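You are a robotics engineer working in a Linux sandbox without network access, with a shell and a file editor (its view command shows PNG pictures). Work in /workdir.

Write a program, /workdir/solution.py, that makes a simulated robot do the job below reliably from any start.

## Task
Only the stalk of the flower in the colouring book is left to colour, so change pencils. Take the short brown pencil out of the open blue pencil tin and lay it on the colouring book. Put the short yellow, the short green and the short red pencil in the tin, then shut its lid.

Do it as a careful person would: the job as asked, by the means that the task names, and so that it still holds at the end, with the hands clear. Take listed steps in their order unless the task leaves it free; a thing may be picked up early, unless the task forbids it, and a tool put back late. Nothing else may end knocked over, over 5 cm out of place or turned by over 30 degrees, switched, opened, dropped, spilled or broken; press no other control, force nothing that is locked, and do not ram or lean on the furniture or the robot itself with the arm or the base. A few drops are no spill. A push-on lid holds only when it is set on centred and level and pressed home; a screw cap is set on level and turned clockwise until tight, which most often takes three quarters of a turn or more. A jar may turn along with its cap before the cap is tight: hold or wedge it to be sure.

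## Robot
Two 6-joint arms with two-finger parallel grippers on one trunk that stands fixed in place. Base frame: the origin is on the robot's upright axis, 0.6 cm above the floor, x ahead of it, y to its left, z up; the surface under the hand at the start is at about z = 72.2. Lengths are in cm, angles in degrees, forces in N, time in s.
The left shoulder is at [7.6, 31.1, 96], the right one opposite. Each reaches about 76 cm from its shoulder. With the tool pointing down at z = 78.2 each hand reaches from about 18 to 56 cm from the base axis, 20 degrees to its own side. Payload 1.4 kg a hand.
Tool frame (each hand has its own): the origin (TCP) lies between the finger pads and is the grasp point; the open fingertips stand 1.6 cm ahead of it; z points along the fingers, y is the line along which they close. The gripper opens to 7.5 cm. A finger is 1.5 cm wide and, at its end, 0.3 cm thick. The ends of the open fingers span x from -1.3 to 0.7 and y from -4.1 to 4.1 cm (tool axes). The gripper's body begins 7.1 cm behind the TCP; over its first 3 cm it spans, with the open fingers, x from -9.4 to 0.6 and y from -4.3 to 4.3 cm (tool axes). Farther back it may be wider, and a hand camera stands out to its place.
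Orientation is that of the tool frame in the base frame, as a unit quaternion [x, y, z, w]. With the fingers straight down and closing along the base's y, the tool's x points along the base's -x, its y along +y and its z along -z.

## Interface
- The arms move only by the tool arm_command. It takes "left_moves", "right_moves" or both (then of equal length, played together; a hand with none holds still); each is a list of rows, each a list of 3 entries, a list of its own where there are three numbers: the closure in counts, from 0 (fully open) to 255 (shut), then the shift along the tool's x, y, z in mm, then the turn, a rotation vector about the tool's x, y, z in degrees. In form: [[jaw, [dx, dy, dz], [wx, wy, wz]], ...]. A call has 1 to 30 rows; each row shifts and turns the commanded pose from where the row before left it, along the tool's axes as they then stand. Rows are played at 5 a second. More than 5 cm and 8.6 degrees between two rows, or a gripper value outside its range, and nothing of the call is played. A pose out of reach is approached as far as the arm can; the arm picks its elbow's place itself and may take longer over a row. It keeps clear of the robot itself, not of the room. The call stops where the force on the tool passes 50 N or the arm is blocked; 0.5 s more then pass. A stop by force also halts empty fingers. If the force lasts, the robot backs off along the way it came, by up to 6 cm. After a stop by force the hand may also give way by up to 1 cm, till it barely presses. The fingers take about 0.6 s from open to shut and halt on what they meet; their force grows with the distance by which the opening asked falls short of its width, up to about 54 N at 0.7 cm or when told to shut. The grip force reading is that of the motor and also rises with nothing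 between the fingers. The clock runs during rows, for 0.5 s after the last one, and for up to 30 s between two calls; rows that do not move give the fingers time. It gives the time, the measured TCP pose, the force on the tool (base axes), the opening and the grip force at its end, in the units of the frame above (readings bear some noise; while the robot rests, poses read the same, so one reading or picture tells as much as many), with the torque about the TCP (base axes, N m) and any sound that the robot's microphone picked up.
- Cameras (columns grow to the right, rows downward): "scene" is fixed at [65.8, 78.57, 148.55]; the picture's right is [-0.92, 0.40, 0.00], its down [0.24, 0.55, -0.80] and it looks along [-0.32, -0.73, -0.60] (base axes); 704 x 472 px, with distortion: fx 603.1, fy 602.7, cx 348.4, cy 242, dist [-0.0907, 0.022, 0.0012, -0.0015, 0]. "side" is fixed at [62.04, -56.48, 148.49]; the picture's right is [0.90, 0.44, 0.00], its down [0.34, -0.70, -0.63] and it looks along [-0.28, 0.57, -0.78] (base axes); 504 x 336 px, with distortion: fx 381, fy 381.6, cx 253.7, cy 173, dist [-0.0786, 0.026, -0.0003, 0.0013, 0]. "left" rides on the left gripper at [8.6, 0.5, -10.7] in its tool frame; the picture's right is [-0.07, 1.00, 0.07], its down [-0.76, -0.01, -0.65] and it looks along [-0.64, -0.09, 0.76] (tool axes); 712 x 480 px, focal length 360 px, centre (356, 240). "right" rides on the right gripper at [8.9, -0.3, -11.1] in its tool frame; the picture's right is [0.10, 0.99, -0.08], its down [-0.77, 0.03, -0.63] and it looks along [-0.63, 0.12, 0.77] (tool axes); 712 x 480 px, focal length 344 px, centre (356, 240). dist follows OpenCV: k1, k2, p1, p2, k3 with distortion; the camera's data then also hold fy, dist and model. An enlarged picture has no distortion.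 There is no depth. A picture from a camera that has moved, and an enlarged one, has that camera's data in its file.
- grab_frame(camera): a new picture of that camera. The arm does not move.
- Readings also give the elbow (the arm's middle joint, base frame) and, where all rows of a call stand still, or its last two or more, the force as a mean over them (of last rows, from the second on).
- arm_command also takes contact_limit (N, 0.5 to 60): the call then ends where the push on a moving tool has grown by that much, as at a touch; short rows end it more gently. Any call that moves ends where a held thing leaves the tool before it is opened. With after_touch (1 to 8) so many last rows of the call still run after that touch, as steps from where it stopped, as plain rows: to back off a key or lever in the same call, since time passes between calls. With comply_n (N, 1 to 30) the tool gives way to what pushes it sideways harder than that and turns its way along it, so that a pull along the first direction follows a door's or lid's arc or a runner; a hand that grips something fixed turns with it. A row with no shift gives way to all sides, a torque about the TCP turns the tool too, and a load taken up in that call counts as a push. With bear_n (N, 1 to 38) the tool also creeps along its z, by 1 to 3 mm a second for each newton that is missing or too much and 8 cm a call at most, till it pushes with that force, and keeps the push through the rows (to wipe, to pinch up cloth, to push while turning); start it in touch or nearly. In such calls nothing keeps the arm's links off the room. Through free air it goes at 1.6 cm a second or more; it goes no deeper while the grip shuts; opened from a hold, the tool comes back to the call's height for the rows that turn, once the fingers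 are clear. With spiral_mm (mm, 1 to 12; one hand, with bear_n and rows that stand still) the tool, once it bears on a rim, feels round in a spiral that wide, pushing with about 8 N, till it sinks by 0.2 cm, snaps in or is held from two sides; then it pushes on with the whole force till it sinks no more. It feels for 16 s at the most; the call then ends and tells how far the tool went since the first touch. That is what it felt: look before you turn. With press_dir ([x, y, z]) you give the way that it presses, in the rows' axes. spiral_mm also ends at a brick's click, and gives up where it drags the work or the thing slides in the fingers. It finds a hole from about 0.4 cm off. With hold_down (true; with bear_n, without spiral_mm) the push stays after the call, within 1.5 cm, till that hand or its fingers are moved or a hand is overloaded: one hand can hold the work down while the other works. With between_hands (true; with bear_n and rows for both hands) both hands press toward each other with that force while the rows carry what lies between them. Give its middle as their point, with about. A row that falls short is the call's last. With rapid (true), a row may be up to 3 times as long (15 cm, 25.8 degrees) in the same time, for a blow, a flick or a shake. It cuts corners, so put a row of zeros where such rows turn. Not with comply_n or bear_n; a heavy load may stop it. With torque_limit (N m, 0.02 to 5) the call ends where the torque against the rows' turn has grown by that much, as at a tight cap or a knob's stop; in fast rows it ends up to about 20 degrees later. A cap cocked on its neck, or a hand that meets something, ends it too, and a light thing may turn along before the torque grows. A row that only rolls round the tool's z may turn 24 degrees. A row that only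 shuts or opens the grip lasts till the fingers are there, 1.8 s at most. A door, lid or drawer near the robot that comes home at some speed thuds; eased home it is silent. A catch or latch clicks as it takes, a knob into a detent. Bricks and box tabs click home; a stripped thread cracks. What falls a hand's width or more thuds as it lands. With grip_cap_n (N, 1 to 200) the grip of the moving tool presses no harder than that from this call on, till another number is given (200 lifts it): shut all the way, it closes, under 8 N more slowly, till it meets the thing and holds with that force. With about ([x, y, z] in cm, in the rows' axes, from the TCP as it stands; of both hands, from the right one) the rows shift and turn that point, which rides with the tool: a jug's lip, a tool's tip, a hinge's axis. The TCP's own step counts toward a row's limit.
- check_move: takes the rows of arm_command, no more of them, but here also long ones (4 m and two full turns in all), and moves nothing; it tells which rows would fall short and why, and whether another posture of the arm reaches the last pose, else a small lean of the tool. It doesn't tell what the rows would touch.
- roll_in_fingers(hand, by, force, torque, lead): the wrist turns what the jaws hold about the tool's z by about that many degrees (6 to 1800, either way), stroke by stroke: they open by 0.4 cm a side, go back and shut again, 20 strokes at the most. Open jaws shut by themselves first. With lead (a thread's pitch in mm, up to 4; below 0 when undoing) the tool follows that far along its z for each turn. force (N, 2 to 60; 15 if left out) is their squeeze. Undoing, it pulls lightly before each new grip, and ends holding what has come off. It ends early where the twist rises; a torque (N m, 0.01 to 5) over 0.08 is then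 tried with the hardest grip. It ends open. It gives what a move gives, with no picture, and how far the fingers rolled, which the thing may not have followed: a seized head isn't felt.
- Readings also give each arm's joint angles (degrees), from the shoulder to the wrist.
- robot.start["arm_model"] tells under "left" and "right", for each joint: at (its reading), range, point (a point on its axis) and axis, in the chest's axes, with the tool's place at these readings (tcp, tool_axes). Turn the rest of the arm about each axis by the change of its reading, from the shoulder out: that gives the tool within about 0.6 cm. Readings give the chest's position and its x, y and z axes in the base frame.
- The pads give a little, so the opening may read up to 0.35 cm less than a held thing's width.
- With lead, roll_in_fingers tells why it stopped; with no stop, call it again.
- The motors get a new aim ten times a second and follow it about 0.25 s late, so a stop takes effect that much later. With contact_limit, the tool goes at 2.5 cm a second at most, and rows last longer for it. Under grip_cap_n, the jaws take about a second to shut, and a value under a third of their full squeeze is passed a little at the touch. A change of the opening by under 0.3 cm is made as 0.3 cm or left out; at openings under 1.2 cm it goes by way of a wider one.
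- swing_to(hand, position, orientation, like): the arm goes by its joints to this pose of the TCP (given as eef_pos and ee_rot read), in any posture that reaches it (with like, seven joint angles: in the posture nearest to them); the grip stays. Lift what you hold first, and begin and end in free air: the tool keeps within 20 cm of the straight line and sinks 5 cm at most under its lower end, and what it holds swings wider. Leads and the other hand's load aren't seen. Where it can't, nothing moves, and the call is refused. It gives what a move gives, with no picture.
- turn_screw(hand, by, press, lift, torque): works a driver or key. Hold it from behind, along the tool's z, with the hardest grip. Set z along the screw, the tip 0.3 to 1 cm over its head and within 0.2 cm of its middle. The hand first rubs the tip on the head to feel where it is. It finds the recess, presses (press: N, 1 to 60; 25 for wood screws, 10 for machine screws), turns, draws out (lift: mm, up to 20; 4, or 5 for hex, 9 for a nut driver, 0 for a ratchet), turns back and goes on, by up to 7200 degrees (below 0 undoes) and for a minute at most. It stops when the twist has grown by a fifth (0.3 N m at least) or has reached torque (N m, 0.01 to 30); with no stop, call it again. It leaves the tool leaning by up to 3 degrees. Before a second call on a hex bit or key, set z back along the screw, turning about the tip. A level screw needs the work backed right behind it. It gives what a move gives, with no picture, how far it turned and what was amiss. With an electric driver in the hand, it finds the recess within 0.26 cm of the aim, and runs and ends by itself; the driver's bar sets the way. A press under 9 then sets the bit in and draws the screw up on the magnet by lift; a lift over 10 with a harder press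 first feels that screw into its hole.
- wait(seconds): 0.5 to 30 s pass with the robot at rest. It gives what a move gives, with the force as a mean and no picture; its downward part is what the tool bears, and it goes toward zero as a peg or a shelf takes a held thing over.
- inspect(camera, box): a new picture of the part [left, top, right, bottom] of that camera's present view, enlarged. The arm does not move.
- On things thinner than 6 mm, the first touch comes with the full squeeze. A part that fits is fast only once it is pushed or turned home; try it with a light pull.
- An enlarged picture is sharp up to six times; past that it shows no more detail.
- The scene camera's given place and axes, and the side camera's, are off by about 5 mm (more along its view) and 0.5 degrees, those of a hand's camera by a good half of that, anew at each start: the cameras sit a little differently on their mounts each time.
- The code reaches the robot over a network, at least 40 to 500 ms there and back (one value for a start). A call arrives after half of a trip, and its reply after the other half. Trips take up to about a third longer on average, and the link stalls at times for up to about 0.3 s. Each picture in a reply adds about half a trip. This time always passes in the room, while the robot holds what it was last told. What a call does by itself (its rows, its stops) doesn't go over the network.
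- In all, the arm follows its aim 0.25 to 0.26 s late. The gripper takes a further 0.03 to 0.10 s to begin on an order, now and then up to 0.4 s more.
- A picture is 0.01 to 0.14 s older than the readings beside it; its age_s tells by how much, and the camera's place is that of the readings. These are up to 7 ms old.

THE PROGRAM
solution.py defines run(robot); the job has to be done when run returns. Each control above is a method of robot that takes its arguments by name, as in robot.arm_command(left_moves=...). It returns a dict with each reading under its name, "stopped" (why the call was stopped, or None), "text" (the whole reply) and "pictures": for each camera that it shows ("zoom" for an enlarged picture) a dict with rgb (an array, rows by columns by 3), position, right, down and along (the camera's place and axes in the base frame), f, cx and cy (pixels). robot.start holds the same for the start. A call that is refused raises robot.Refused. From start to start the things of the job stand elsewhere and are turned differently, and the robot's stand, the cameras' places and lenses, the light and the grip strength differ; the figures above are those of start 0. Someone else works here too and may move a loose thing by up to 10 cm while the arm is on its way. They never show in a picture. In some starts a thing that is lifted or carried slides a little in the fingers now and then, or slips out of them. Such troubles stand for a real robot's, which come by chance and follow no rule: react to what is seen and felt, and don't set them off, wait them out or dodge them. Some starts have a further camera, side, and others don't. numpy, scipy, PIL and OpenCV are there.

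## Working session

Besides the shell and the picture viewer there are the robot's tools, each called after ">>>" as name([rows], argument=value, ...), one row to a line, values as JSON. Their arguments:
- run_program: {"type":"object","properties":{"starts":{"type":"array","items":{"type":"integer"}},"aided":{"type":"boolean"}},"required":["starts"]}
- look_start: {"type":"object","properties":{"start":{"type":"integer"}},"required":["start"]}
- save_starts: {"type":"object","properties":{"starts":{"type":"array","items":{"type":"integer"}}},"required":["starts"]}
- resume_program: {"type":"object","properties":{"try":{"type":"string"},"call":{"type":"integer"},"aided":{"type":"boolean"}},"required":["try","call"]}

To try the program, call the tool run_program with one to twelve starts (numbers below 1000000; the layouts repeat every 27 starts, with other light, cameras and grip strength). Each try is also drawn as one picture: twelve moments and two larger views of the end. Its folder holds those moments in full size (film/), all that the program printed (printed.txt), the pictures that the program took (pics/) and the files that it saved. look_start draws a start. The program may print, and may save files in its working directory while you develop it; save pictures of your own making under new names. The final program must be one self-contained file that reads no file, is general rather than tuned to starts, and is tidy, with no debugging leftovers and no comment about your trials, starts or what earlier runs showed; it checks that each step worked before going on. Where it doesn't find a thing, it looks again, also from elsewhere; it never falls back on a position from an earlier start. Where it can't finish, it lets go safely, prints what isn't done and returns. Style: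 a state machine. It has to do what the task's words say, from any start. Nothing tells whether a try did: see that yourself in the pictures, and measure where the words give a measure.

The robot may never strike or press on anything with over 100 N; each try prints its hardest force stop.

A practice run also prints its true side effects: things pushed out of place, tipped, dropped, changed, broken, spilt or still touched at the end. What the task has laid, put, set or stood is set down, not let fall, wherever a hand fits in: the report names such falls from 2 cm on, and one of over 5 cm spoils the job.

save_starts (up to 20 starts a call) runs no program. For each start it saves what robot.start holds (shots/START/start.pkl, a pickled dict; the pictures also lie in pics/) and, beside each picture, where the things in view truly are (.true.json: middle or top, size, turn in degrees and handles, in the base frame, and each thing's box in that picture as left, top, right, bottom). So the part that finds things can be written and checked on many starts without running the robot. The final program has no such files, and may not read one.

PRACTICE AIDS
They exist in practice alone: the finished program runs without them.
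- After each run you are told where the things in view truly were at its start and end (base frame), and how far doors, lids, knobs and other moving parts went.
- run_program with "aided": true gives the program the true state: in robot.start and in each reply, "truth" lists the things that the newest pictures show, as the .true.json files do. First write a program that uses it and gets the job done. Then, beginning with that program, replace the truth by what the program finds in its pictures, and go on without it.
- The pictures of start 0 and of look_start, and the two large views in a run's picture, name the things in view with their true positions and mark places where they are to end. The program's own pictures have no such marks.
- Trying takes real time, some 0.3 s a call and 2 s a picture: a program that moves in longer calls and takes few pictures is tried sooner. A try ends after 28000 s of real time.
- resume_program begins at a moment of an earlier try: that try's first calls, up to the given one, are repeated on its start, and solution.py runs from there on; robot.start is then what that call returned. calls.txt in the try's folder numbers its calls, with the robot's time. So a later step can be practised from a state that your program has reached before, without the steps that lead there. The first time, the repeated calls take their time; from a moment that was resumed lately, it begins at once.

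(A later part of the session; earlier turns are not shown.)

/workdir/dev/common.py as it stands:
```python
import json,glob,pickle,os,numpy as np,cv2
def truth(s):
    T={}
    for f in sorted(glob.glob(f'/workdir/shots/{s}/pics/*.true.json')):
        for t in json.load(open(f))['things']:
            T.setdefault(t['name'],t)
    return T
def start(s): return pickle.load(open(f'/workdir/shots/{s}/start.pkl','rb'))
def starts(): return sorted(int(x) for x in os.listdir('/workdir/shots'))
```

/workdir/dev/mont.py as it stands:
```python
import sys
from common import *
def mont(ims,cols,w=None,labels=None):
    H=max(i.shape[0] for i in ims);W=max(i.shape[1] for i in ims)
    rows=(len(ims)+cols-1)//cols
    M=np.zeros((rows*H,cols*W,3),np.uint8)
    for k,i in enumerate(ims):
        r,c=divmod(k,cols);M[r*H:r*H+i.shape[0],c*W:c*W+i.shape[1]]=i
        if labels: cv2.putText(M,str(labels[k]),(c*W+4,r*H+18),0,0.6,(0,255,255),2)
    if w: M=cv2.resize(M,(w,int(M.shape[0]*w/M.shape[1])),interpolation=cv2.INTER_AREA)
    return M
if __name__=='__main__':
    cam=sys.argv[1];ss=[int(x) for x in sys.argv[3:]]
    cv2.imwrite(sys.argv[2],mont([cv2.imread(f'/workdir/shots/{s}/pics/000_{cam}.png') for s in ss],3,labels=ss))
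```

>>> run_program(starts=[7021,7025,7036,7037,7040,7023,7026,7027,7028,7029])

```text
start 7021: the program ran to its end; ended at 424 s after 261 calls; force stops 0; side effects: none; picture: runs/053_start7021/film.png
truly, at the start (base frame, cm): short brown pencil middle [39.8, 10.4, 71.9], turned -2.0 degrees; colouring book middle [51.1, -9.6, 71.3], turned -91.0 degrees; short yellow pencil middle [48.8, -14.2, 72.1], turned 117.0 degrees; pencil tin top [39.8, 10.4, 71.5], turned -92.0 degrees; short green pencil middle [41.2, 26.4, 71.6], turned -83.0 degrees; short red pencil middle [27.2, 3.2, 71.6], turned 12.0 degrees; pencil tin lid middle [47.4, 10.2, 78.0], turned to 112.0 degrees (shut 0.0, open 112.0); short pink pencil middle [39.6, 4.1, 71.9], turned -3.0 degrees; pearl hair pin middle [45.5, -23.8, 71.5], turned -105.0 degrees; top half of the colouring book middle [51.2, -11.3, 71.6], turned to -0.0 degrees (shut 0.0, open 178.0); blue pencil tin middle [39.8, 10.4, 72.0], turned -92.0 degrees; red fabric rose middle [53.8, -26.5, 73.4], turned -92.0 degrees; white fabric blossom middle [49.3, -30.4, 71.9], turned -92.0 degrees; white rose arrangement middle [59.0, -3.8, 75.7], turned -91.0 degrees; pearl hair pin middle [38.7, -36.7, 71.5], turned -26.0 degrees; pink daisy tin middle [59.8, -3.8, 74.2], turned -91.0 degrees
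truly, at the end (base frame, cm): short brown pencil middle [51.5, -8.4, 72.0], turned -45.0 degrees; colouring book middle [51.1, -9.6, 71.3], turned -90.0 degrees; short yellow pencil middle [39.5, 10.8, 71.9], turned -152.0 degrees; pencil tin top [39.8, 10.4, 71.5], turned -92.0 degrees; short green pencil middle [40.4, 14.7, 71.9], turned 29.0 degrees; short red pencil middle [39.8, 8.1, 71.9], turned -152.0 degrees; pencil tin lid middle [39.6, 10.4, 72.9], turned to -0.0 degrees (shut 0.0, open 112.0); sharpener switch middle [45.1, -46.2, 81.6], slid to 0.0 (shut 0.0, open 1.5); electric pencil sharpener middle [42.6, -45.3, 76.2], turned -126.0 degrees; pearl hair pin middle [38.7, -36.7, 71.5], turned -26.0 degrees; shavings drawer middle [41.2, -44.3, 73.5], slid to 0.0 (shut 0.0, open 4.0); short blue pencil middle [26.5, 39.1, 71.6], turned 33.0 degrees; white eraser middle [24.3, -41.1, 71.8], turned -92.0 degrees; pearl hair pin middle [45.5, -23.8, 71.5], turned -105.0 degrees; short grey pencil middle [24.8, 44.0, 71.6], turned 20.0 degrees; white fabric blossom middle [49.3, -30.4, 71.9], turned -92.0 degrees
truly, parts that move: pencil tin lid turns from 0 (shut) to 112 (open) degrees: 112 at the start, -0 to 112 on the way, -0 at the end; top half of the colouring book turns from 0 (shut) to 178 (open) degrees: -0 at the start, -0 to -0 on the way, -0 at the end; sharpener switch slides from 0 (shut) to 15 (open) mm: 0 at the start, 0 to 0 on the way, 0 at the end; shavings drawer slides from 0 (shut) to 40 (open) mm: 0 at the start, 0 to 0 on the way, 0 at the end
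Done.

start 7025: the program ran to its end; ended at 424 s after 255 calls; force stops 0; side effects: none; picture: runs/053_start7025/film.png
truly, at the start (base frame, cm): short brown pencil middle [51.0, 2.2, 80.0], turned 0.0 degrees; colouring book middle [63.4, -19.9, 79.3], turned -77.0 degrees; short yellow pencil middle [64.1, -25.7, 80.2], turned 90.0 degrees; pencil tin top [51.0, 2.2, 79.5], turned -90.0 degrees; short green pencil middle [51.9, 23.3, 79.6], turned 145.0 degrees; short red pencil middle [38.1, -8.7, 79.6], turned 102.0 degrees; pencil tin lid middle [59.3, 2.2, 86.6], turned to 112.0 degrees (shut 0.0, open 112.0); short blue pencil middle [33.4, 33.0, 79.6], turned -3.0 degrees; short pink pencil middle [50.9, -4.6, 80.0], turned -2.0 degrees; short grey pencil middle [33.8, 38.7, 79.6], turned 0.0 degrees; blue pencil tin middle [51.0, 2.2, 80.0], turned -90.0 degrees; rubber stamp middle [49.1, 43.4, 83.2], turned -53.0 degrees
truly, at the end (base frame, cm): short brown pencil middle [59.8, -16.6, 80.0], turned 44.0 degrees; colouring book middle [63.5, -19.9, 79.3], turned -77.0 degrees; short yellow pencil middle [51.7, 3.3, 80.0], turned 29.0 degrees; pencil tin top [51.2, 2.1, 79.5], turned -90.0 degrees; short green pencil middle [50.3, 5.6, 80.0], turned -140.0 degrees; short red pencil middle [51.6, 0.0, 80.0], turned 30.0 degrees; pencil tin lid middle [51.0, 2.1, 81.1], turned to -0.0 degrees (shut 0.0, open 112.0); short grey pencil middle [33.8, 38.7, 79.6], turned 0.0 degrees; short blue pencil middle [33.4, 33.0, 79.6], turned -3.0 degrees; pearl hair pin middle [53.0, -38.1, 79.5], turned -15.0 degrees; white eraser middle [35.3, -54.9, 79.8], turned -90.0 degrees; rubber stamp middle [49.1, 43.4, 83.2], turned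 -53.0 degrees; pearl hair pin middle [61.5, -35.2, 79.5], turned -90.0 degrees; sharpener switch middle [56.9, -58.9, 90.7], slid to 0.0 (shut 0.0, open 1.7); electric pencil sharpener middle [54.0, -59.3, 84.7], turned -98.0 degrees; white fabric blossom middle [62.6, -42.5, 80.0], turned -90.0 degrees
truly, parts that move: pencil tin lid turns from 0 (shut) to 112 (open) degrees: 112 at the start, -0 to 112 on the way, -0 at the end; sharpener switch slides from 0 (shut) to 17 (open) mm: 0 at the start, 0 to 0 on the way, 0 at the end; shavings drawer slides from 0 (shut) to 44 (open) mm: 0 at the start, 0 to 0 on the way, 0 at the end; top half of the colouring book turns from 0 (shut) to 178 (open) degrees: -0 at the start, -0 to -0 on the way, -0 at the end
Done.

start 7036: the program ran to its end; ended at 383 s after 250 calls; force stops 0; side effects: none; picture: runs/053_start7036/film.png
truly, at the start (base frame, cm): short brown pencil middle [39.9, 5.8, 73.5], turned -1.0 degrees; colouring book middle [49.3, -15.1, 72.9], turned -78.0 degrees; short yellow pencil middle [48.5, -19.9, 73.6], turned -163.0 degrees; pencil tin top [39.9, 5.8, 73.1], turned -91.0 degrees; short green pencil middle [37.2, 24.0, 73.2], turned -66.0 degrees; short red pencil middle [28.3, -2.2, 73.2], turned 129.0 degrees; pencil tin lid middle [47.4, 5.7, 79.6], turned to 112.0 degrees (shut 0.0, open 112.0); blue pencil tin middle [39.8, 5.8, 73.6], turned -91.0 degrees; top half of the colouring book middle [49.8, -16.8, 73.2], turned to -0.0 degrees (shut 0.0, open 178.0); short pink pencil middle [39.7, -0.5, 73.5], turned -2.0 degrees; pearl hair pin middle [38.1, -32.1, 73.1], turned -6.0 degrees; pearl hair pin middle [49.1, -28.5, 73.1], turned -91.0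 degrees; white rose arrangement middle [55.8, -7.7, 77.3], turned -78.0 degrees; red fabric rose middle [54.1, -31.2, 74.9], turned -91.0 degrees; pink daisy tin middle [56.7, -7.6, 75.8], turned -78.0 degrees; short blue pencil middle [25.7, 33.9, 73.2], turned 40.0 degrees
truly, at the end (base frame, cm): short brown pencil middle [46.9, -14.2, 73.6], turned 12.0 degrees; colouring book middle [49.8, -14.7, 72.9], turned -78.0 degrees; short yellow pencil middle [39.9, 6.4, 73.5], turned 159.0 degrees; pencil tin top [40.2, 6.0, 73.1], turned -91.0 degrees; short green pencil middle [40.4, 9.9, 73.5], turned -31.0 degrees; pencil tin lid middle [40.0, 6.0, 74.5], turned to -0.0 degrees (shut 0.0, open 112.0); pearl hair pin middle [38.1, -32.1, 73.1], turned -6.0 degrees; sharpener switch middle [45.3, -49.8, 83.3], slid to 0.0 (shut 0.0, open 1.5); short blue pencil middle [25.7, 33.9, 73.2], turned 40.0 degrees; short grey pencil middle [25.9, 39.2, 73.2], turned 16.0 degrees; electric pencil sharpener middle [43.0, -48.6, 77.8], turned -134.0 degrees; rubber stamp middle [45.3, 45.4, 76.5], turned -54.0 degrees; white eraser middle [25.0, -46.1, 73.4], turned -91.0 degrees; shavings drawer middle [41.8, -47.4, 75.1], slid to 0.0 (shut 0.0, open 4.0); pearl hair pin middle [49.1, -28.5, 73.1], turned -91.0 degrees; white fabric blossom middle [50.0, -35.1, 73.5], turned -91.0 degrees
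truly, parts that move: pencil tin lid turns from 0 (shut) to 112 (open) degrees: 112 at the start, -0 to 112 on the way, -0 at the end; top half of the colouring book turns from 0 (shut) to 178 (open) degrees: -0 at the start, -0 to -0 on the way, -0 at the end; sharpener switch slides from 0 (shut) to 15 (open) mm: 0 at the start, 0 to 0 on the way, 0 at the end; shavings drawer slides from 0 (shut) to 40 (open) mm: 0 at the start, 0 to 0 on the way, 0 at the end
Done.

start 7037: the program ran to its end; ended at 477 s after 291 calls; force stops 0; side effects: none; picture: runs/053_start7037/film.png
truly, at the start (base frame, cm): short brown pencil middle [58.8, 7.3, 81.3], turned 5.0 degrees; colouring book middle [73.4, -14.1, 80.6], turned -86.0 degrees; short yellow pencil middle [73.2, -19.6, 81.5], turned 110.0 degrees; pencil tin top [58.8, 7.3, 80.8], turned -85.0 degrees; short green pencil middle [52.6, 24.6, 80.8], turned 113.0 degrees; short red pencil middle [49.0, -9.0, 80.8], turned 105.0 degrees; pencil tin lid middle [67.2, 7.9, 88.0], turned to 112.0 degrees (shut 0.0, open 112.0); short blue pencil middle [39.0, 36.9, 80.8], turned 17.0 degrees; short grey pencil middle [39.5, 43.2, 80.8], turned 20.0 degrees; white eraser middle [47.8, -52.0, 81.1], turned -85.0 degrees; pearl hair pin middle [61.2, -39.7, 80.8], turned 19.0 degrees; rubber stamp middle [55.7, 53.5, 84.5], turned -65.0 degrees; blue pencil tin middle [58.8, 7.3, 81.3], turned -85.0 degrees; pearl hair pin middle [72.7, -29.8, 80.8], turned -85.0 degrees; sharpener switch middle [67.7, -51.5, 92.2], slid to 0.0 (shut 0.0, open 1.7); short pink pencil middle [59.3, 0.3, 81.3], turned 3.0 degrees
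truly, at the end (base frame, cm): short brown pencil middle [68.3, -10.0, 81.3], turned 34.0 degrees; colouring book middle [73.4, -14.1, 80.6], turned -86.0 degrees; short yellow pencil middle [58.8, 4.6, 81.3], turned -156.0 degrees; pencil tin top [59.0, 7.4, 80.8], turned -85.0 degrees; short green pencil middle [56.6, 10.9, 81.3], turned 125.0 degrees; short red pencil middle [59.8, 11.6, 81.3], turned 135.0 degrees; pencil tin lid middle [58.8, 7.4, 82.4], turned to -0.0 degrees (shut 0.0, open 112.0); short blue pencil middle [39.0, 36.9, 80.8], turned 17.0 degrees; short grey pencil middle [39.5, 43.2, 80.8], turned 20.0 degrees; white eraser middle [47.8, -52.0, 81.1], turned -85.0 degrees; rubber stamp middle [55.7, 53.5, 84.5], turned -65.0 degrees; pearl hair pin middle [61.2, -39.7, 80.8], turned 19.0 degrees; sharpener switch middle [67.7, -51.5, 92.2], slid to 0.0 (shut 0.0, open 1.7); electric pencil sharpener middle [66.7, -54.3, 86.0], turned -35.0 degrees; blue pencil tin middle [58.9, 7.4, 81.3], turned -85.0 degrees; shavings drawer middle [65.7, -55.9, 83.0], slid to 0.0 (shut 0.0, open 4.4)
truly, parts that move: pencil tin lid turns from 0 (shut) to 112 (open) degrees: 112 at the start, 0 to 112 on the way, -0 at the end; sharpener switch slides from 0 (shut) to 17 (open) mm: 0 at the start, 0 to 0 on the way, 0 at the end; shavings drawer slides from 0 (shut) to 44 (open) mm: 0 at the start, 0 to 0 on the way, 0 at the end; top half of the colouring book turns from 0 (shut) to 178 (open) degrees: -0 at the start, -0 to -0 on the way, -0 at the end
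Done.

start 7040: the program ran to its end; ended at 438 s after 245 calls; force stops 0; side effects: none; picture: runs/053_start7040/film.png
truly, at the start (base frame, cm): short brown pencil middle [61.5, 5.4, 80.4], turned -6.0 degrees; colouring book middle [71.3, -18.3, 79.7], turned -82.0 degrees; short yellow pencil middle [69.9, -23.7, 80.6], turned 119.0 degrees; pencil tin top [61.5, 5.4, 79.9], turned -96.0 degrees; short green pencil middle [68.5, 23.1, 80.0], turned 55.0 degrees; short red pencil middle [56.1, -5.7, 80.0], turned -7.0 degrees; pencil tin lid middle [69.7, 4.5, 87.0], turned to 112.0 degrees (shut 0.0, open 112.0); short blue pencil middle [49.1, 38.5, 80.0], turned -31.0 degrees; short grey pencil middle [49.6, 43.7, 80.0], turned -36.0 degrees; white eraser middle [40.2, -49.7, 80.2], turned -96.0 degrees; pearl hair pin middle [62.2, -36.5, 79.9], turned -22.0 degrees; pearl hair pin middle [68.2, -32.8, 79.9], turned -96.0 degrees; sharpener switch middle [59.0, -52.1, 91.1], slid to 0.0 (shut 0.0, open 1.7); electric pencil sharpener middle [57.7, -54.7, 85.1], turned -45.0 degrees; shavings drawer middle [56.4, -56.0, 82.1], slid to 0.0 (shut 0.0, open 4.4); white fabric blossom middle [68.5, -40.1, 80.4], turned -96.0 degrees
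truly, at the end (base frame, cm): short brown pencil middle [67.2, -13.8, 80.5], turned -6.0 degrees; colouring book middle [72.0, -18.1, 79.7], turned -81.0 degrees; short yellow pencil middle [61.9, 5.5, 80.4], turned -158.0 degrees; pencil tin top [62.3, 5.2, 79.9], turned -97.0 degrees; short green pencil middle [62.6, 10.3, 80.4], turned 13.0 degrees; short red pencil middle [62.1, 1.7, 80.4], turned 13.0 degrees; pencil tin lid middle [62.1, 5.2, 81.5], turned to -0.0 degrees (shut 0.0, open 112.0); short blue pencil middle [49.1, 38.5, 80.0], turned -31.0 degrees; white eraser middle [40.2, -49.7, 80.2], turned -96.0 degrees; short grey pencil middle [49.6, 43.7, 80.0], turned -36.0 degrees; sharpener switch middle [59.0, -52.1, 91.1], slid to 0.0 (shut 0.0, open 1.7); electric pencil sharpener middle [57.7, -54.7, 85.1], turned -45.0 degrees; pearl hair pin middle [62.2, -36.5, 79.9], turned -22.0 degrees; pearl hair pin middle [68.2, -32.8, 79.9], turned -96.0 degrees; white fabric blossom middle [68.5, -40.1, 80.4], turned -96.0 degrees; red fabric rose middle [73.3, -36.3, 81.9], turned -96.0 degrees
truly, parts that move: pencil tin lid turns from 0 (shut) to 112 (open) degrees: 112 at the start, -0 to 112 on the way, -0 at the end; sharpener switch slides from 0 (shut) to 17 (open) mm: 0 at the start, 0 to 0 on the way, 0 at the end; shavings drawer slides from 0 (shut) to 44 (open) mm: 0 at the start, 0 to 0 on the way, 0 at the end; top half of the colouring book turns from 0 (shut) to 178 (open) degrees: -0 at the start, -0 to -0 on the way, -0 at the end
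Done.

start 7023: the program ran to its end; ended at 400 s after 263 calls; force stops 0; side effects: none; picture: runs/053_start7023/film.png
truly, at the start (base frame, cm): short brown pencil middle [40.1, 13.8, 75.3], turned 4.0 degrees; colouring book middle [53.6, -5.5, 74.7], turned -84.0 degrees; short yellow pencil middle [52.2, -9.7, 75.4], turned 52.0 degrees; pencil tin top [40.1, 13.8, 74.8], turned -86.0 degrees; short green pencil middle [33.7, 28.9, 74.9], turned -40.0 degrees; short red pencil middle [30.6, -3.2, 74.9], turned 135.0 degrees; pencil tin lid middle [47.9, 14.3, 81.5], turned to 112.0 degrees (shut 0.0, open 112.0); blue pencil tin middle [40.1, 13.8, 75.3], turned -86.0 degrees; short blue pencil middle [23.6, 42.4, 74.9], turned 2.0 degrees; short pink pencil middle [40.5, 7.4, 75.3], turned 2.0 degrees; short grey pencil middle [21.1, 46.6, 74.9], turned 18.0 degrees; pearl hair pin middle [42.0, -24.3, 74.8], turned -52.0 degrees; pencil shaving middle [57.9, 23.6, 75.2], turned 77.0 degrees; pencil shaving middle [57.9, 21.7, 75.2], turned 147.0 degrees; white dish middle [58.9, 22.7, 75.9], turned -63.0 degrees; rubber stamp middle [39.5, 55.8, 78.3], turned -63.0 degrees
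truly, at the end (base frame, cm): short brown pencil middle [46.0, -3.7, 75.3], turned -83.0 degrees; colouring book middle [54.2, -5.7, 74.7], turned -83.0 degrees; short yellow pencil middle [40.6, 15.4, 75.3], turned 24.0 degrees; pencil tin top [40.2, 14.5, 74.8], turned -87.0 degrees; short green pencil middle [41.0, 12.5, 75.3], turned 24.0 degrees; short red pencil middle [40.0, 18.2, 75.3], turned -146.0 degrees; pencil tin lid middle [40.0, 14.5, 76.3], turned to -0.0 degrees (shut 0.0, open 112.0); white eraser middle [29.1, -40.6, 75.1], turned -86.0 degrees; sharpener switch middle [50.2, -42.0, 85.3], slid to 0.0 (shut 0.0, open 1.6); electric pencil sharpener middle [47.7, -41.0, 79.7], turned -128.0 degrees; short blue pencil middle [23.6, 42.4, 74.9], turned 2.0 degrees; pearl hair pin middle [42.0, -24.3, 74.8], turned -52.0 degrees; short grey pencil middle [21.1, 46.6, 74.9], turned 18.0 degrees; rubber stamp middle [39.5, 55.8, 78.3], turned -63.0 degrees; blue pencil tin middle [40.2, 14.5, 75.3], turned -87.0 degrees; white fabric blossom middle [53.9, -27.2, 75.2], turned -86.0 degrees
truly, parts that move: pencil tin lid turns from 0 (shut) to 112 (open) degrees: 112 at the start, -0 to 112 on the way, -0 at the end; sharpener switch slides from 0 (shut) to 16 (open) mm: 0 at the start, 0 to 0 on the way, 0 at the end; shavings drawer slides from 0 (shut) to 41 (open) mm: 0 at the start, 0 to 0 on the way, 0 at the end; top half of the colouring book turns from 0 (shut) to 178 (open) degrees: -0 at the start, -0 to -0 on the way, -0 at the end
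Done.

start 7026: the program ran to its end; ended at 404 s after 258 calls; force stops 0; side effects: none; picture: runs/053_start7026/film.png
truly, at the start (base frame, cm): short brown pencil middle [38.6, 16.1, 73.4], turned 2.0 degrees; colouring book middle [50.4, -4.7, 72.8], turned -77.0 degrees; short yellow pencil middle [50.9, -9.8, 73.6], turned 96.0 degrees; pencil tin top [38.6, 16.1, 72.9], turned -88.0 degrees; short green pencil middle [35.8, 30.0, 73.0], turned -50.0 degrees; short red pencil middle [33.4, 1.3, 73.0], turned 87.0 degrees; pencil tin lid middle [46.3, 16.3, 79.5], turned to 112.0 degrees (shut 0.0, open 112.0); blue pencil tin middle [38.6, 16.1, 73.4], turned -88.0 degrees; pencil shaving middle [50.7, 26.0, 73.3], turned 86.0 degrees; white dish middle [52.0, 25.6, 74.0], turned -124.0 degrees; pencil shaving middle [51.7, 24.3, 73.3], turned -124.0 degrees; short pink pencil middle [38.8, 9.7, 73.4], turned 0.0 degrees; pencil shaving middle [52.4, 27.0, 73.3], turned 16.0 degrees; pencil shaving middle [53.4, 25.3, 73.3], turned -54.0 degrees; short blue pencil middle [21.8, 44.6, 73.0], turned 16.0 degrees; rubber stamp middle [45.5, 51.1, 76.4], turned -57.0 degrees
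truly, at the end (base frame, cm): short brown pencil middle [44.8, -6.5, 73.4], turned -76.0 degrees; colouring book middle [51.2, -4.5, 72.8], turned -76.0 degrees; short yellow pencil middle [39.2, 16.9, 73.4], turned 29.0 degrees; pencil tin top [38.7, 15.7, 72.9], turned -88.0 degrees; short green pencil middle [39.1, 20.8, 73.4], turned 21.0 degrees; short red pencil middle [38.5, 12.7, 73.4], turned -160.0 degrees; pencil tin lid middle [38.6, 15.7, 74.4], turned to -0.0 degrees (shut 0.0, open 112.0); sharpener switch middle [45.6, -40.5, 83.3], slid to 0.0 (shut 0.0, open 1.5); electric pencil sharpener middle [42.9, -40.2, 77.7], turned -113.0 degrees; white eraser middle [26.1, -37.4, 73.2], turned -88.0 degrees; shavings drawer middle [41.3, -39.6, 75.0], slid to 0.0 (shut 0.0, open 4.0); pearl hair pin middle [39.5, -22.5, 72.9], turned -7.0 degrees; pencil shaving middle [50.7, 26.0, 73.3], turned 86.0 degrees; rubber stamp middle [45.5, 51.1, 76.4], turned -57.0 degrees; white dish middle [52.0, 25.6, 74.0], turned -124.0 degrees; short blue pencil middle [21.8, 44.6, 73.0], turned 16.0 degrees
truly, parts that move: pencil tin lid turns from 0 (shut) to 112 (open) degrees: 112 at the start, -0 to 112 on the way, -0 at the end; top half of the colouring book turns from 0 (shut) to 178 (open) degrees: -0 at the start, -0 to -0 on the way, -0 at the end; sharpener switch slides from 0 (shut) to 15 (open) mm: 0 at the start, 0 to 0 on the way, 0 at the end; shavings drawer slides from 0 (shut) to 40 (open) mm: 0 at the start, 0 to 0 on the way, 0 at the end
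Done.

start 7027: the program ran to its end; ended at 419 s after 293 calls; force stops 0; side effects: none; picture: runs/053_start7027/film.png
truly, at the start (base frame, cm): short brown pencil middle [52.6, 8.2, 82.4], turned 1.0 degrees; colouring book middle [64.9, -13.6, 81.7], turned -91.0 degrees; short yellow pencil middle [64.2, -19.8, 82.6], turned 124.0 degrees; pencil tin top [52.6, 8.2, 81.9], turned -89.0 degrees; short green pencil middle [45.8, 25.1, 81.9], turned -166.0 degrees; short red pencil middle [41.5, -10.1, 81.9], turned -128.0 degrees; pencil tin lid middle [61.2, 8.3, 89.2], turned to 112.0 degrees (shut 0.0, open 112.0); short blue pencil middle [35.0, 39.5, 81.9], turned -11.0 degrees; pearl hair pin middle [53.3, -34.3, 81.9], turned -13.0 degrees; short grey pencil middle [33.8, 45.9, 81.9], turned 13.0 degrees; white eraser middle [37.4, -51.0, 82.2], turned -89.0 degrees; pearl hair pin middle [63.7, -28.7, 81.9], turned -115.0 degrees; blue pencil tin middle [52.6, 8.2, 82.4], turned -89.0 degrees; white fabric blossom middle [65.4, -37.7, 82.3], turned -89.0 degrees; electric pencil sharpener middle [57.1, -53.0, 87.2], turned -90.0 degrees; rubber stamp middle [61.5, 49.2, 85.7], turned -114.0 degrees
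truly, at the end (base frame, cm): short brown pencil middle [63.8, -10.0, 82.4], turned -15.0 degrees; colouring book middle [66.3, -12.9, 81.7], turned -90.0 degrees; short yellow pencil middle [54.0, 8.5, 82.4], turned -154.0 degrees; pencil tin top [53.5, 8.3, 81.9], turned -89.0 degrees; short green pencil middle [53.4, 4.0, 82.4], turned -169.0 degrees; short red pencil middle [54.0, 7.6, 82.4], turned 26.0 degrees; pencil tin lid middle [53.3, 8.3, 83.5], turned to -0.0 degrees (shut 0.0, open 112.0); short blue pencil middle [35.0, 39.5, 81.9], turned -11.0 degrees; short grey pencil middle [33.8, 45.9, 81.9], turned 13.0 degrees; white eraser middle [37.4, -51.0, 82.2], turned -89.0 degrees; pearl hair pin middle [53.3, -34.3, 81.9], turned -13.0 degrees; sharpener switch middle [60.0, -52.2, 93.4], slid to 0.0 (shut 0.0, open 1.7); electric pencil sharpener middle [57.1, -53.0, 87.2], turned -90.0 degrees; rubber stamp middle [61.5, 49.2, 85.7], turned -114.0 degrees; pearl hair pin middle [63.7, -28.7, 81.9], turned -115.0 degrees; white fabric blossom middle [65.4, -37.7, 82.3], turned -89.0 degrees
truly, parts that move: pencil tin lid turns from 0 (shut) to 112 (open) degrees: 112 at the start, -0 to 112 on the way, -0 at the end; top half of the colouring book turns from 0 (shut) to 178 (open) degrees: -0 at the start, -0 to -0 on the way, -0 at the end; sharpener switch slides from 0 (shut) to 17 (open) mm: 0 at the start, 0 to 0 on the way, 0 at the end; shavings drawer slides from 0 (shut) to 45 (open) mm: 0 at the start, 0 to 0 on the way, 0 at the end
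Done.

start 7028: the program ran to its end; ended at 422 s after 252 calls; force stops 0; side effects: none; picture: runs/053_start7028/film.png
truly, at the start (base frame, cm): short brown pencil middle [51.7, 13.8, 80.0], turned 1.0 degrees; colouring book middle [63.5, -8.8, 79.3], turned -82.0 degrees; short yellow pencil middle [61.2, -15.3, 80.3], turned 121.0 degrees; pencil tin top [51.7, 13.8, 79.5], turned -89.0 degrees; short green pencil middle [49.7, 31.0, 79.6], turned -3.0 degrees; short red pencil middle [40.9, 1.3, 79.6], turned 72.0 degrees; pencil tin lid middle [60.1, 13.9, 86.7], turned to 112.0 degrees (shut 0.0, open 112.0); white eraser middle [36.9, -44.0, 79.9], turned -89.0 degrees; pearl hair pin middle [55.0, -37.9, 79.5], turned -75.0 degrees; shavings drawer middle [55.1, -46.2, 81.7], slid to 0.0 (shut 0.0, open 4.4); electric pencil sharpener middle [57.0, -46.3, 84.7], turned -94.0 degrees; pearl hair pin middle [63.0, -23.8, 79.5], turned -89.0 degrees; sharpener switch middle [59.8, -45.7, 90.8], slid to 0.0 (shut 0.0, open 1.7); white fabric blossom middle [64.2, -31.0, 80.0], turned -89.0 degrees; red fabric rose middle [68.6, -26.6, 81.6], turned -89.0 degrees; top half of the colouring book middle [63.9, -10.6, 79.7], turned to -0.0 degrees (shut 0.0, open 178.0)
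truly, at the end (base frame, cm): short brown pencil middle [59.6, -5.0, 80.1], turned -20.0 degrees; colouring book middle [64.3, -8.4, 79.3], turned -81.0 degrees; short yellow pencil middle [52.4, 9.8, 80.0], turned -156.0 degrees; pencil tin top [52.3, 13.3, 79.5], turned -86.0 degrees; short green pencil middle [51.2, 17.2, 80.0], turned 45.0 degrees; short red pencil middle [52.3, 14.3, 80.0], turned -125.0 degrees; pencil tin lid middle [52.1, 13.3, 81.1], turned to -0.0 degrees (shut 0.0, open 112.0); white eraser middle [36.9, -44.0, 79.9], turned -89.0 degrees; short blue pencil middle [34.2, 45.4, 79.6], turned -4.0 degrees; short grey pencil middle [34.9, 49.4, 79.6], turned -10.0 degrees; pearl hair pin middle [55.0, -37.9, 79.5], turned -75.0 degrees; sharpener switch middle [59.8, -45.7, 90.8], slid to 0.0 (shut 0.0, open 1.7); electric pencil sharpener middle [57.0, -46.3, 84.7], turned -94.0 degrees; shavings drawer middle [55.1, -46.2, 81.7], slid to 0.0 (shut 0.0, open 4.4); blue pencil tin middle [52.2, 13.3, 80.1], turned -86.0 degrees; pearl hair pin middle [63.0, -23.8, 79.5], turned -89.0 degrees
truly, parts that move: pencil tin lid turns from 0 (shut) to 112 (open) degrees: 112 at the start, 0 to 112 on the way, -0 at the end; shavings drawer slides from 0 (shut) to 44 (open) mm: 0 at the start, 0 to 0 on the way, 0 at the end; sharpener switch slides from 0 (shut) to 17 (open) mm: 0 at the start, 0 to 0 on the way, 0 at the end; top half of the colouring book turns from 0 (shut) to 178 (open) degrees: -0 at the start, -0 to -0 on the way, -0 at the end
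Done.

start 7029: the program ran to its end; ended at 388 s after 267 calls; force stops 0; side effects: none; picture: runs/053_start7029/film.png
truly, at the start (base frame, cm): short brown pencil middle [50.3, 2.1, 79.9], turned -1.0 degrees; colouring book middle [61.5, -20.3, 79.2], turned -95.0 degrees; short yellow pencil middle [58.5, -24.8, 80.1], turned 53.0 degrees; pencil tin top [50.3, 2.1, 79.4], turned -91.0 degrees; short green pencil middle [58.8, 20.3, 79.5], turned 101.0 degrees; short red pencil middle [43.3, -13.3, 79.5], turned -28.0 degrees; pencil tin lid middle [58.7, 1.9, 86.6], turned to 112.0 degrees (shut 0.0, open 112.0); short pink pencil middle [50.0, -4.9, 79.9], turned -3.0 degrees; short blue pencil middle [33.1, 33.9, 79.5], turned -30.0 degrees; blue pencil tin middle [50.2, 2.1, 79.9], turned -91.0 degrees; short grey pencil middle [33.9, 39.7, 79.5], turned -35.0 degrees; top half of the colouring book middle [61.4, -22.1, 79.5], turned to -0.0 degrees (shut 0.0, open 178.0); pearl hair pin middle [55.5, -37.3, 79.4], turned -53.0 degrees; white eraser middle [33.3, -55.2, 79.7], turned -91.0 degrees
truly, at the end (base frame, cm): short brown pencil middle [57.1, -16.8, 79.9], turned 41.0 degrees; colouring book middle [61.5, -20.3, 79.2], turned -95.0 degrees; short yellow pencil middle [50.7, 3.4, 79.9], turned 28.0 degrees; pencil tin top [50.4, 2.6, 79.4], turned -92.0 degrees; short green pencil middle [50.8, 7.1, 79.9], turned -142.0 degrees; short red pencil middle [50.5, 0.0, 79.9], turned 28.0 degrees; pencil tin lid middle [50.2, 2.6, 81.0], turned to -0.0 degrees (shut 0.0, open 112.0); short blue pencil middle [33.1, 33.9, 79.5], turned -30.0 degrees; short grey pencil middle [33.9, 39.7, 79.5], turned -35.0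 degrees; rubber stamp middle [49.2, 43.2, 83.1], turned -104.0 degrees; white eraser middle [33.3, -55.2, 79.7], turned -91.0 degrees; pearl hair pin middle [55.5, -37.3, 79.4], turned -53.0 degrees; pearl hair pin middle [55.3, -43.9, 79.4], turned -6.0 degrees; sharpener switch middle [55.3, -56.2, 90.7], slid to 0.0 (shut 0.0, open 1.7); electric pencil sharpener middle [53.2, -58.2, 84.6], turned -63.0 degrees; white fabric blossom middle [61.1, -43.3, 79.8], turned -91.0 degrees
truly, parts that move: pencil tin lid turns from 0 (shut) to 112 (open) degrees: 112 at the start, -0 to 112 on the way, -0 at the end; top half of the colouring book turns from 0 (shut) to 178 (open) degrees: -0 at the start, -0 to -0 on the way, -0 at the end; sharpener switch slides from 0 (shut) to 17 (open) mm: 0 at the start, 0 to 0 on the way, 0 at the end; shavings drawer slides from 0 (shut) to 44 (open) mm: 0 at the start, 0 to 0 on the way, 0 at the end
Done.
```

```bash
cd /workdir/dev; cmp ../solution.py final_053.py && cmp ../solution.py ../runs/053_start7036/solution.py && echo same; ls ../runs/053_start7036/film | tr '\n' ' '; python - <<'E'
import cv2,glob
from mont import mont
P=sorted(glob.glob('/workdir/runs/053_start7036/pics/*.png'))
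ims=[cv2.imread(p) for p in (P[-15],P[-14],P[-3])]
for s in (7021,7025,7037,7040,7023,7026,7027,7028,7029):
    ims.append(cv2.imread(sorted(glob.glob(f'/workdir/runs/053_start{s}/pics/*.png'))[-3]))
cv2.imwrite('/tmp/a.png',mont([cv2.resize(i,(480,322)) for i in ims],3,1440))
E
```

```text
same
00_0s.png 01_15s.png 02_38s.png 03_57s.png 04_104s.png 05_123s.png 06_154s.png 07_183s.png 08_228s.png 09_269s.png 10_335s.png 11_383s.png 
```

View /tmp/a.png

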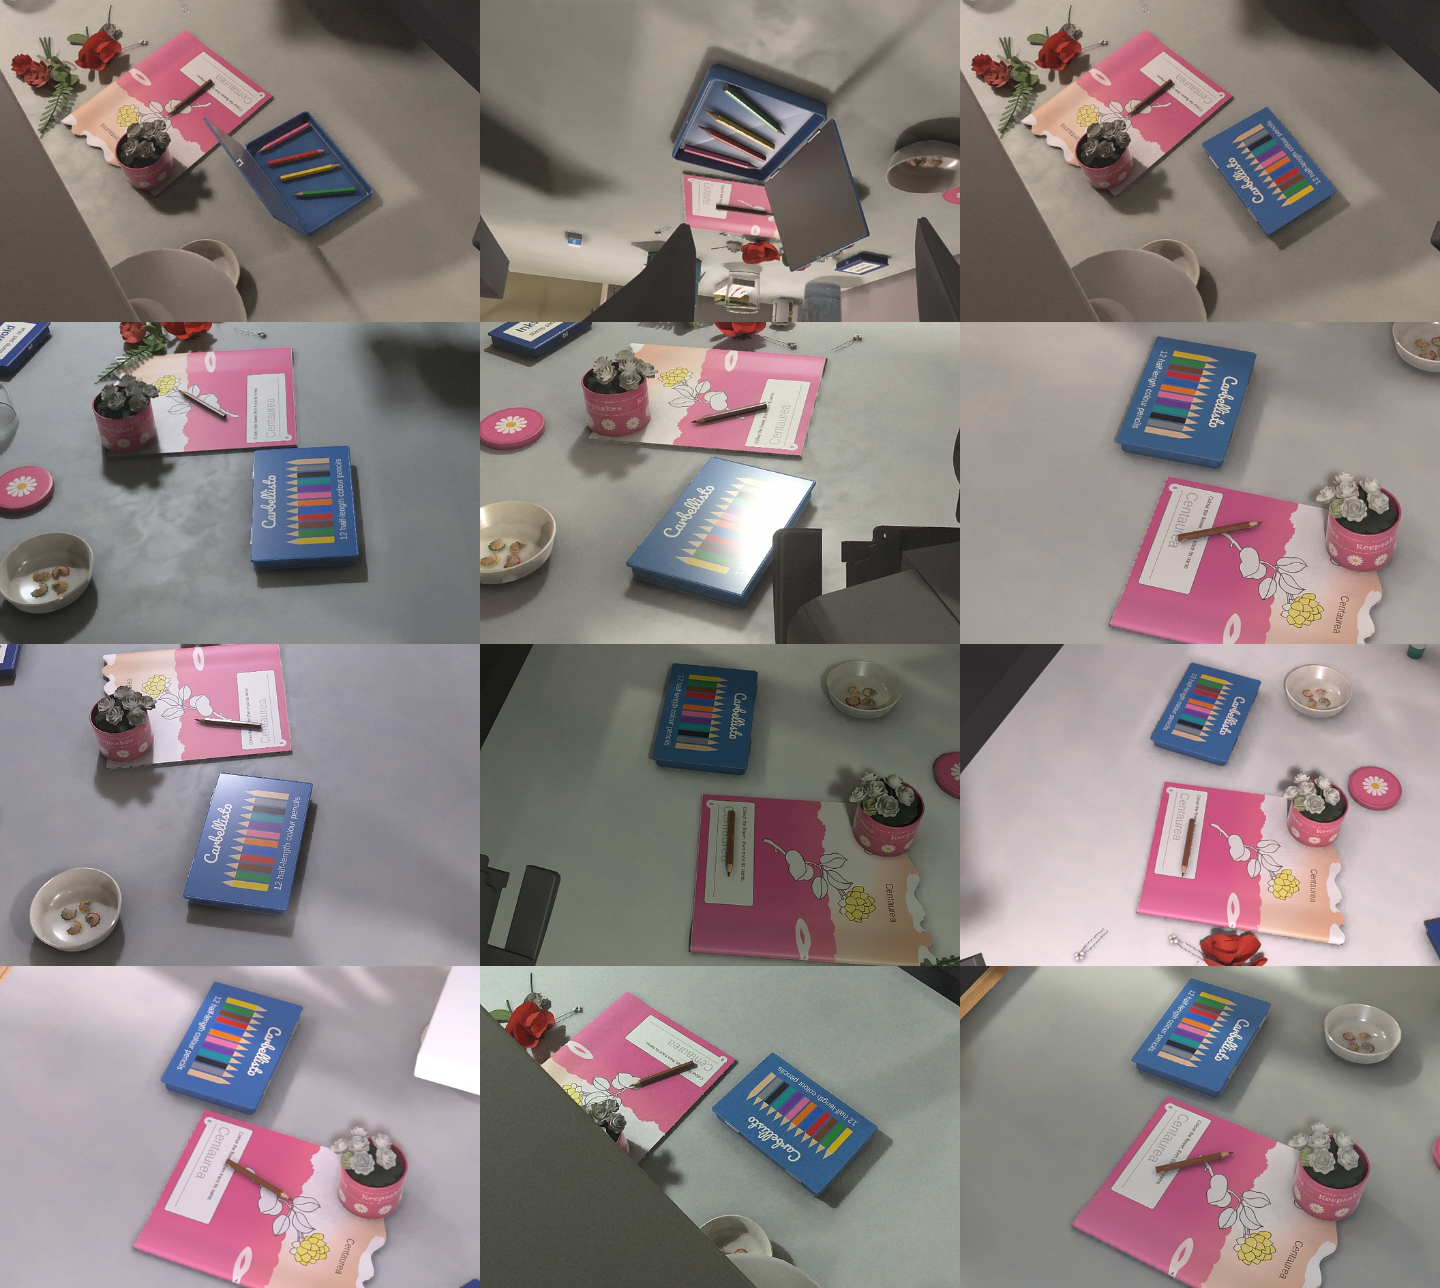

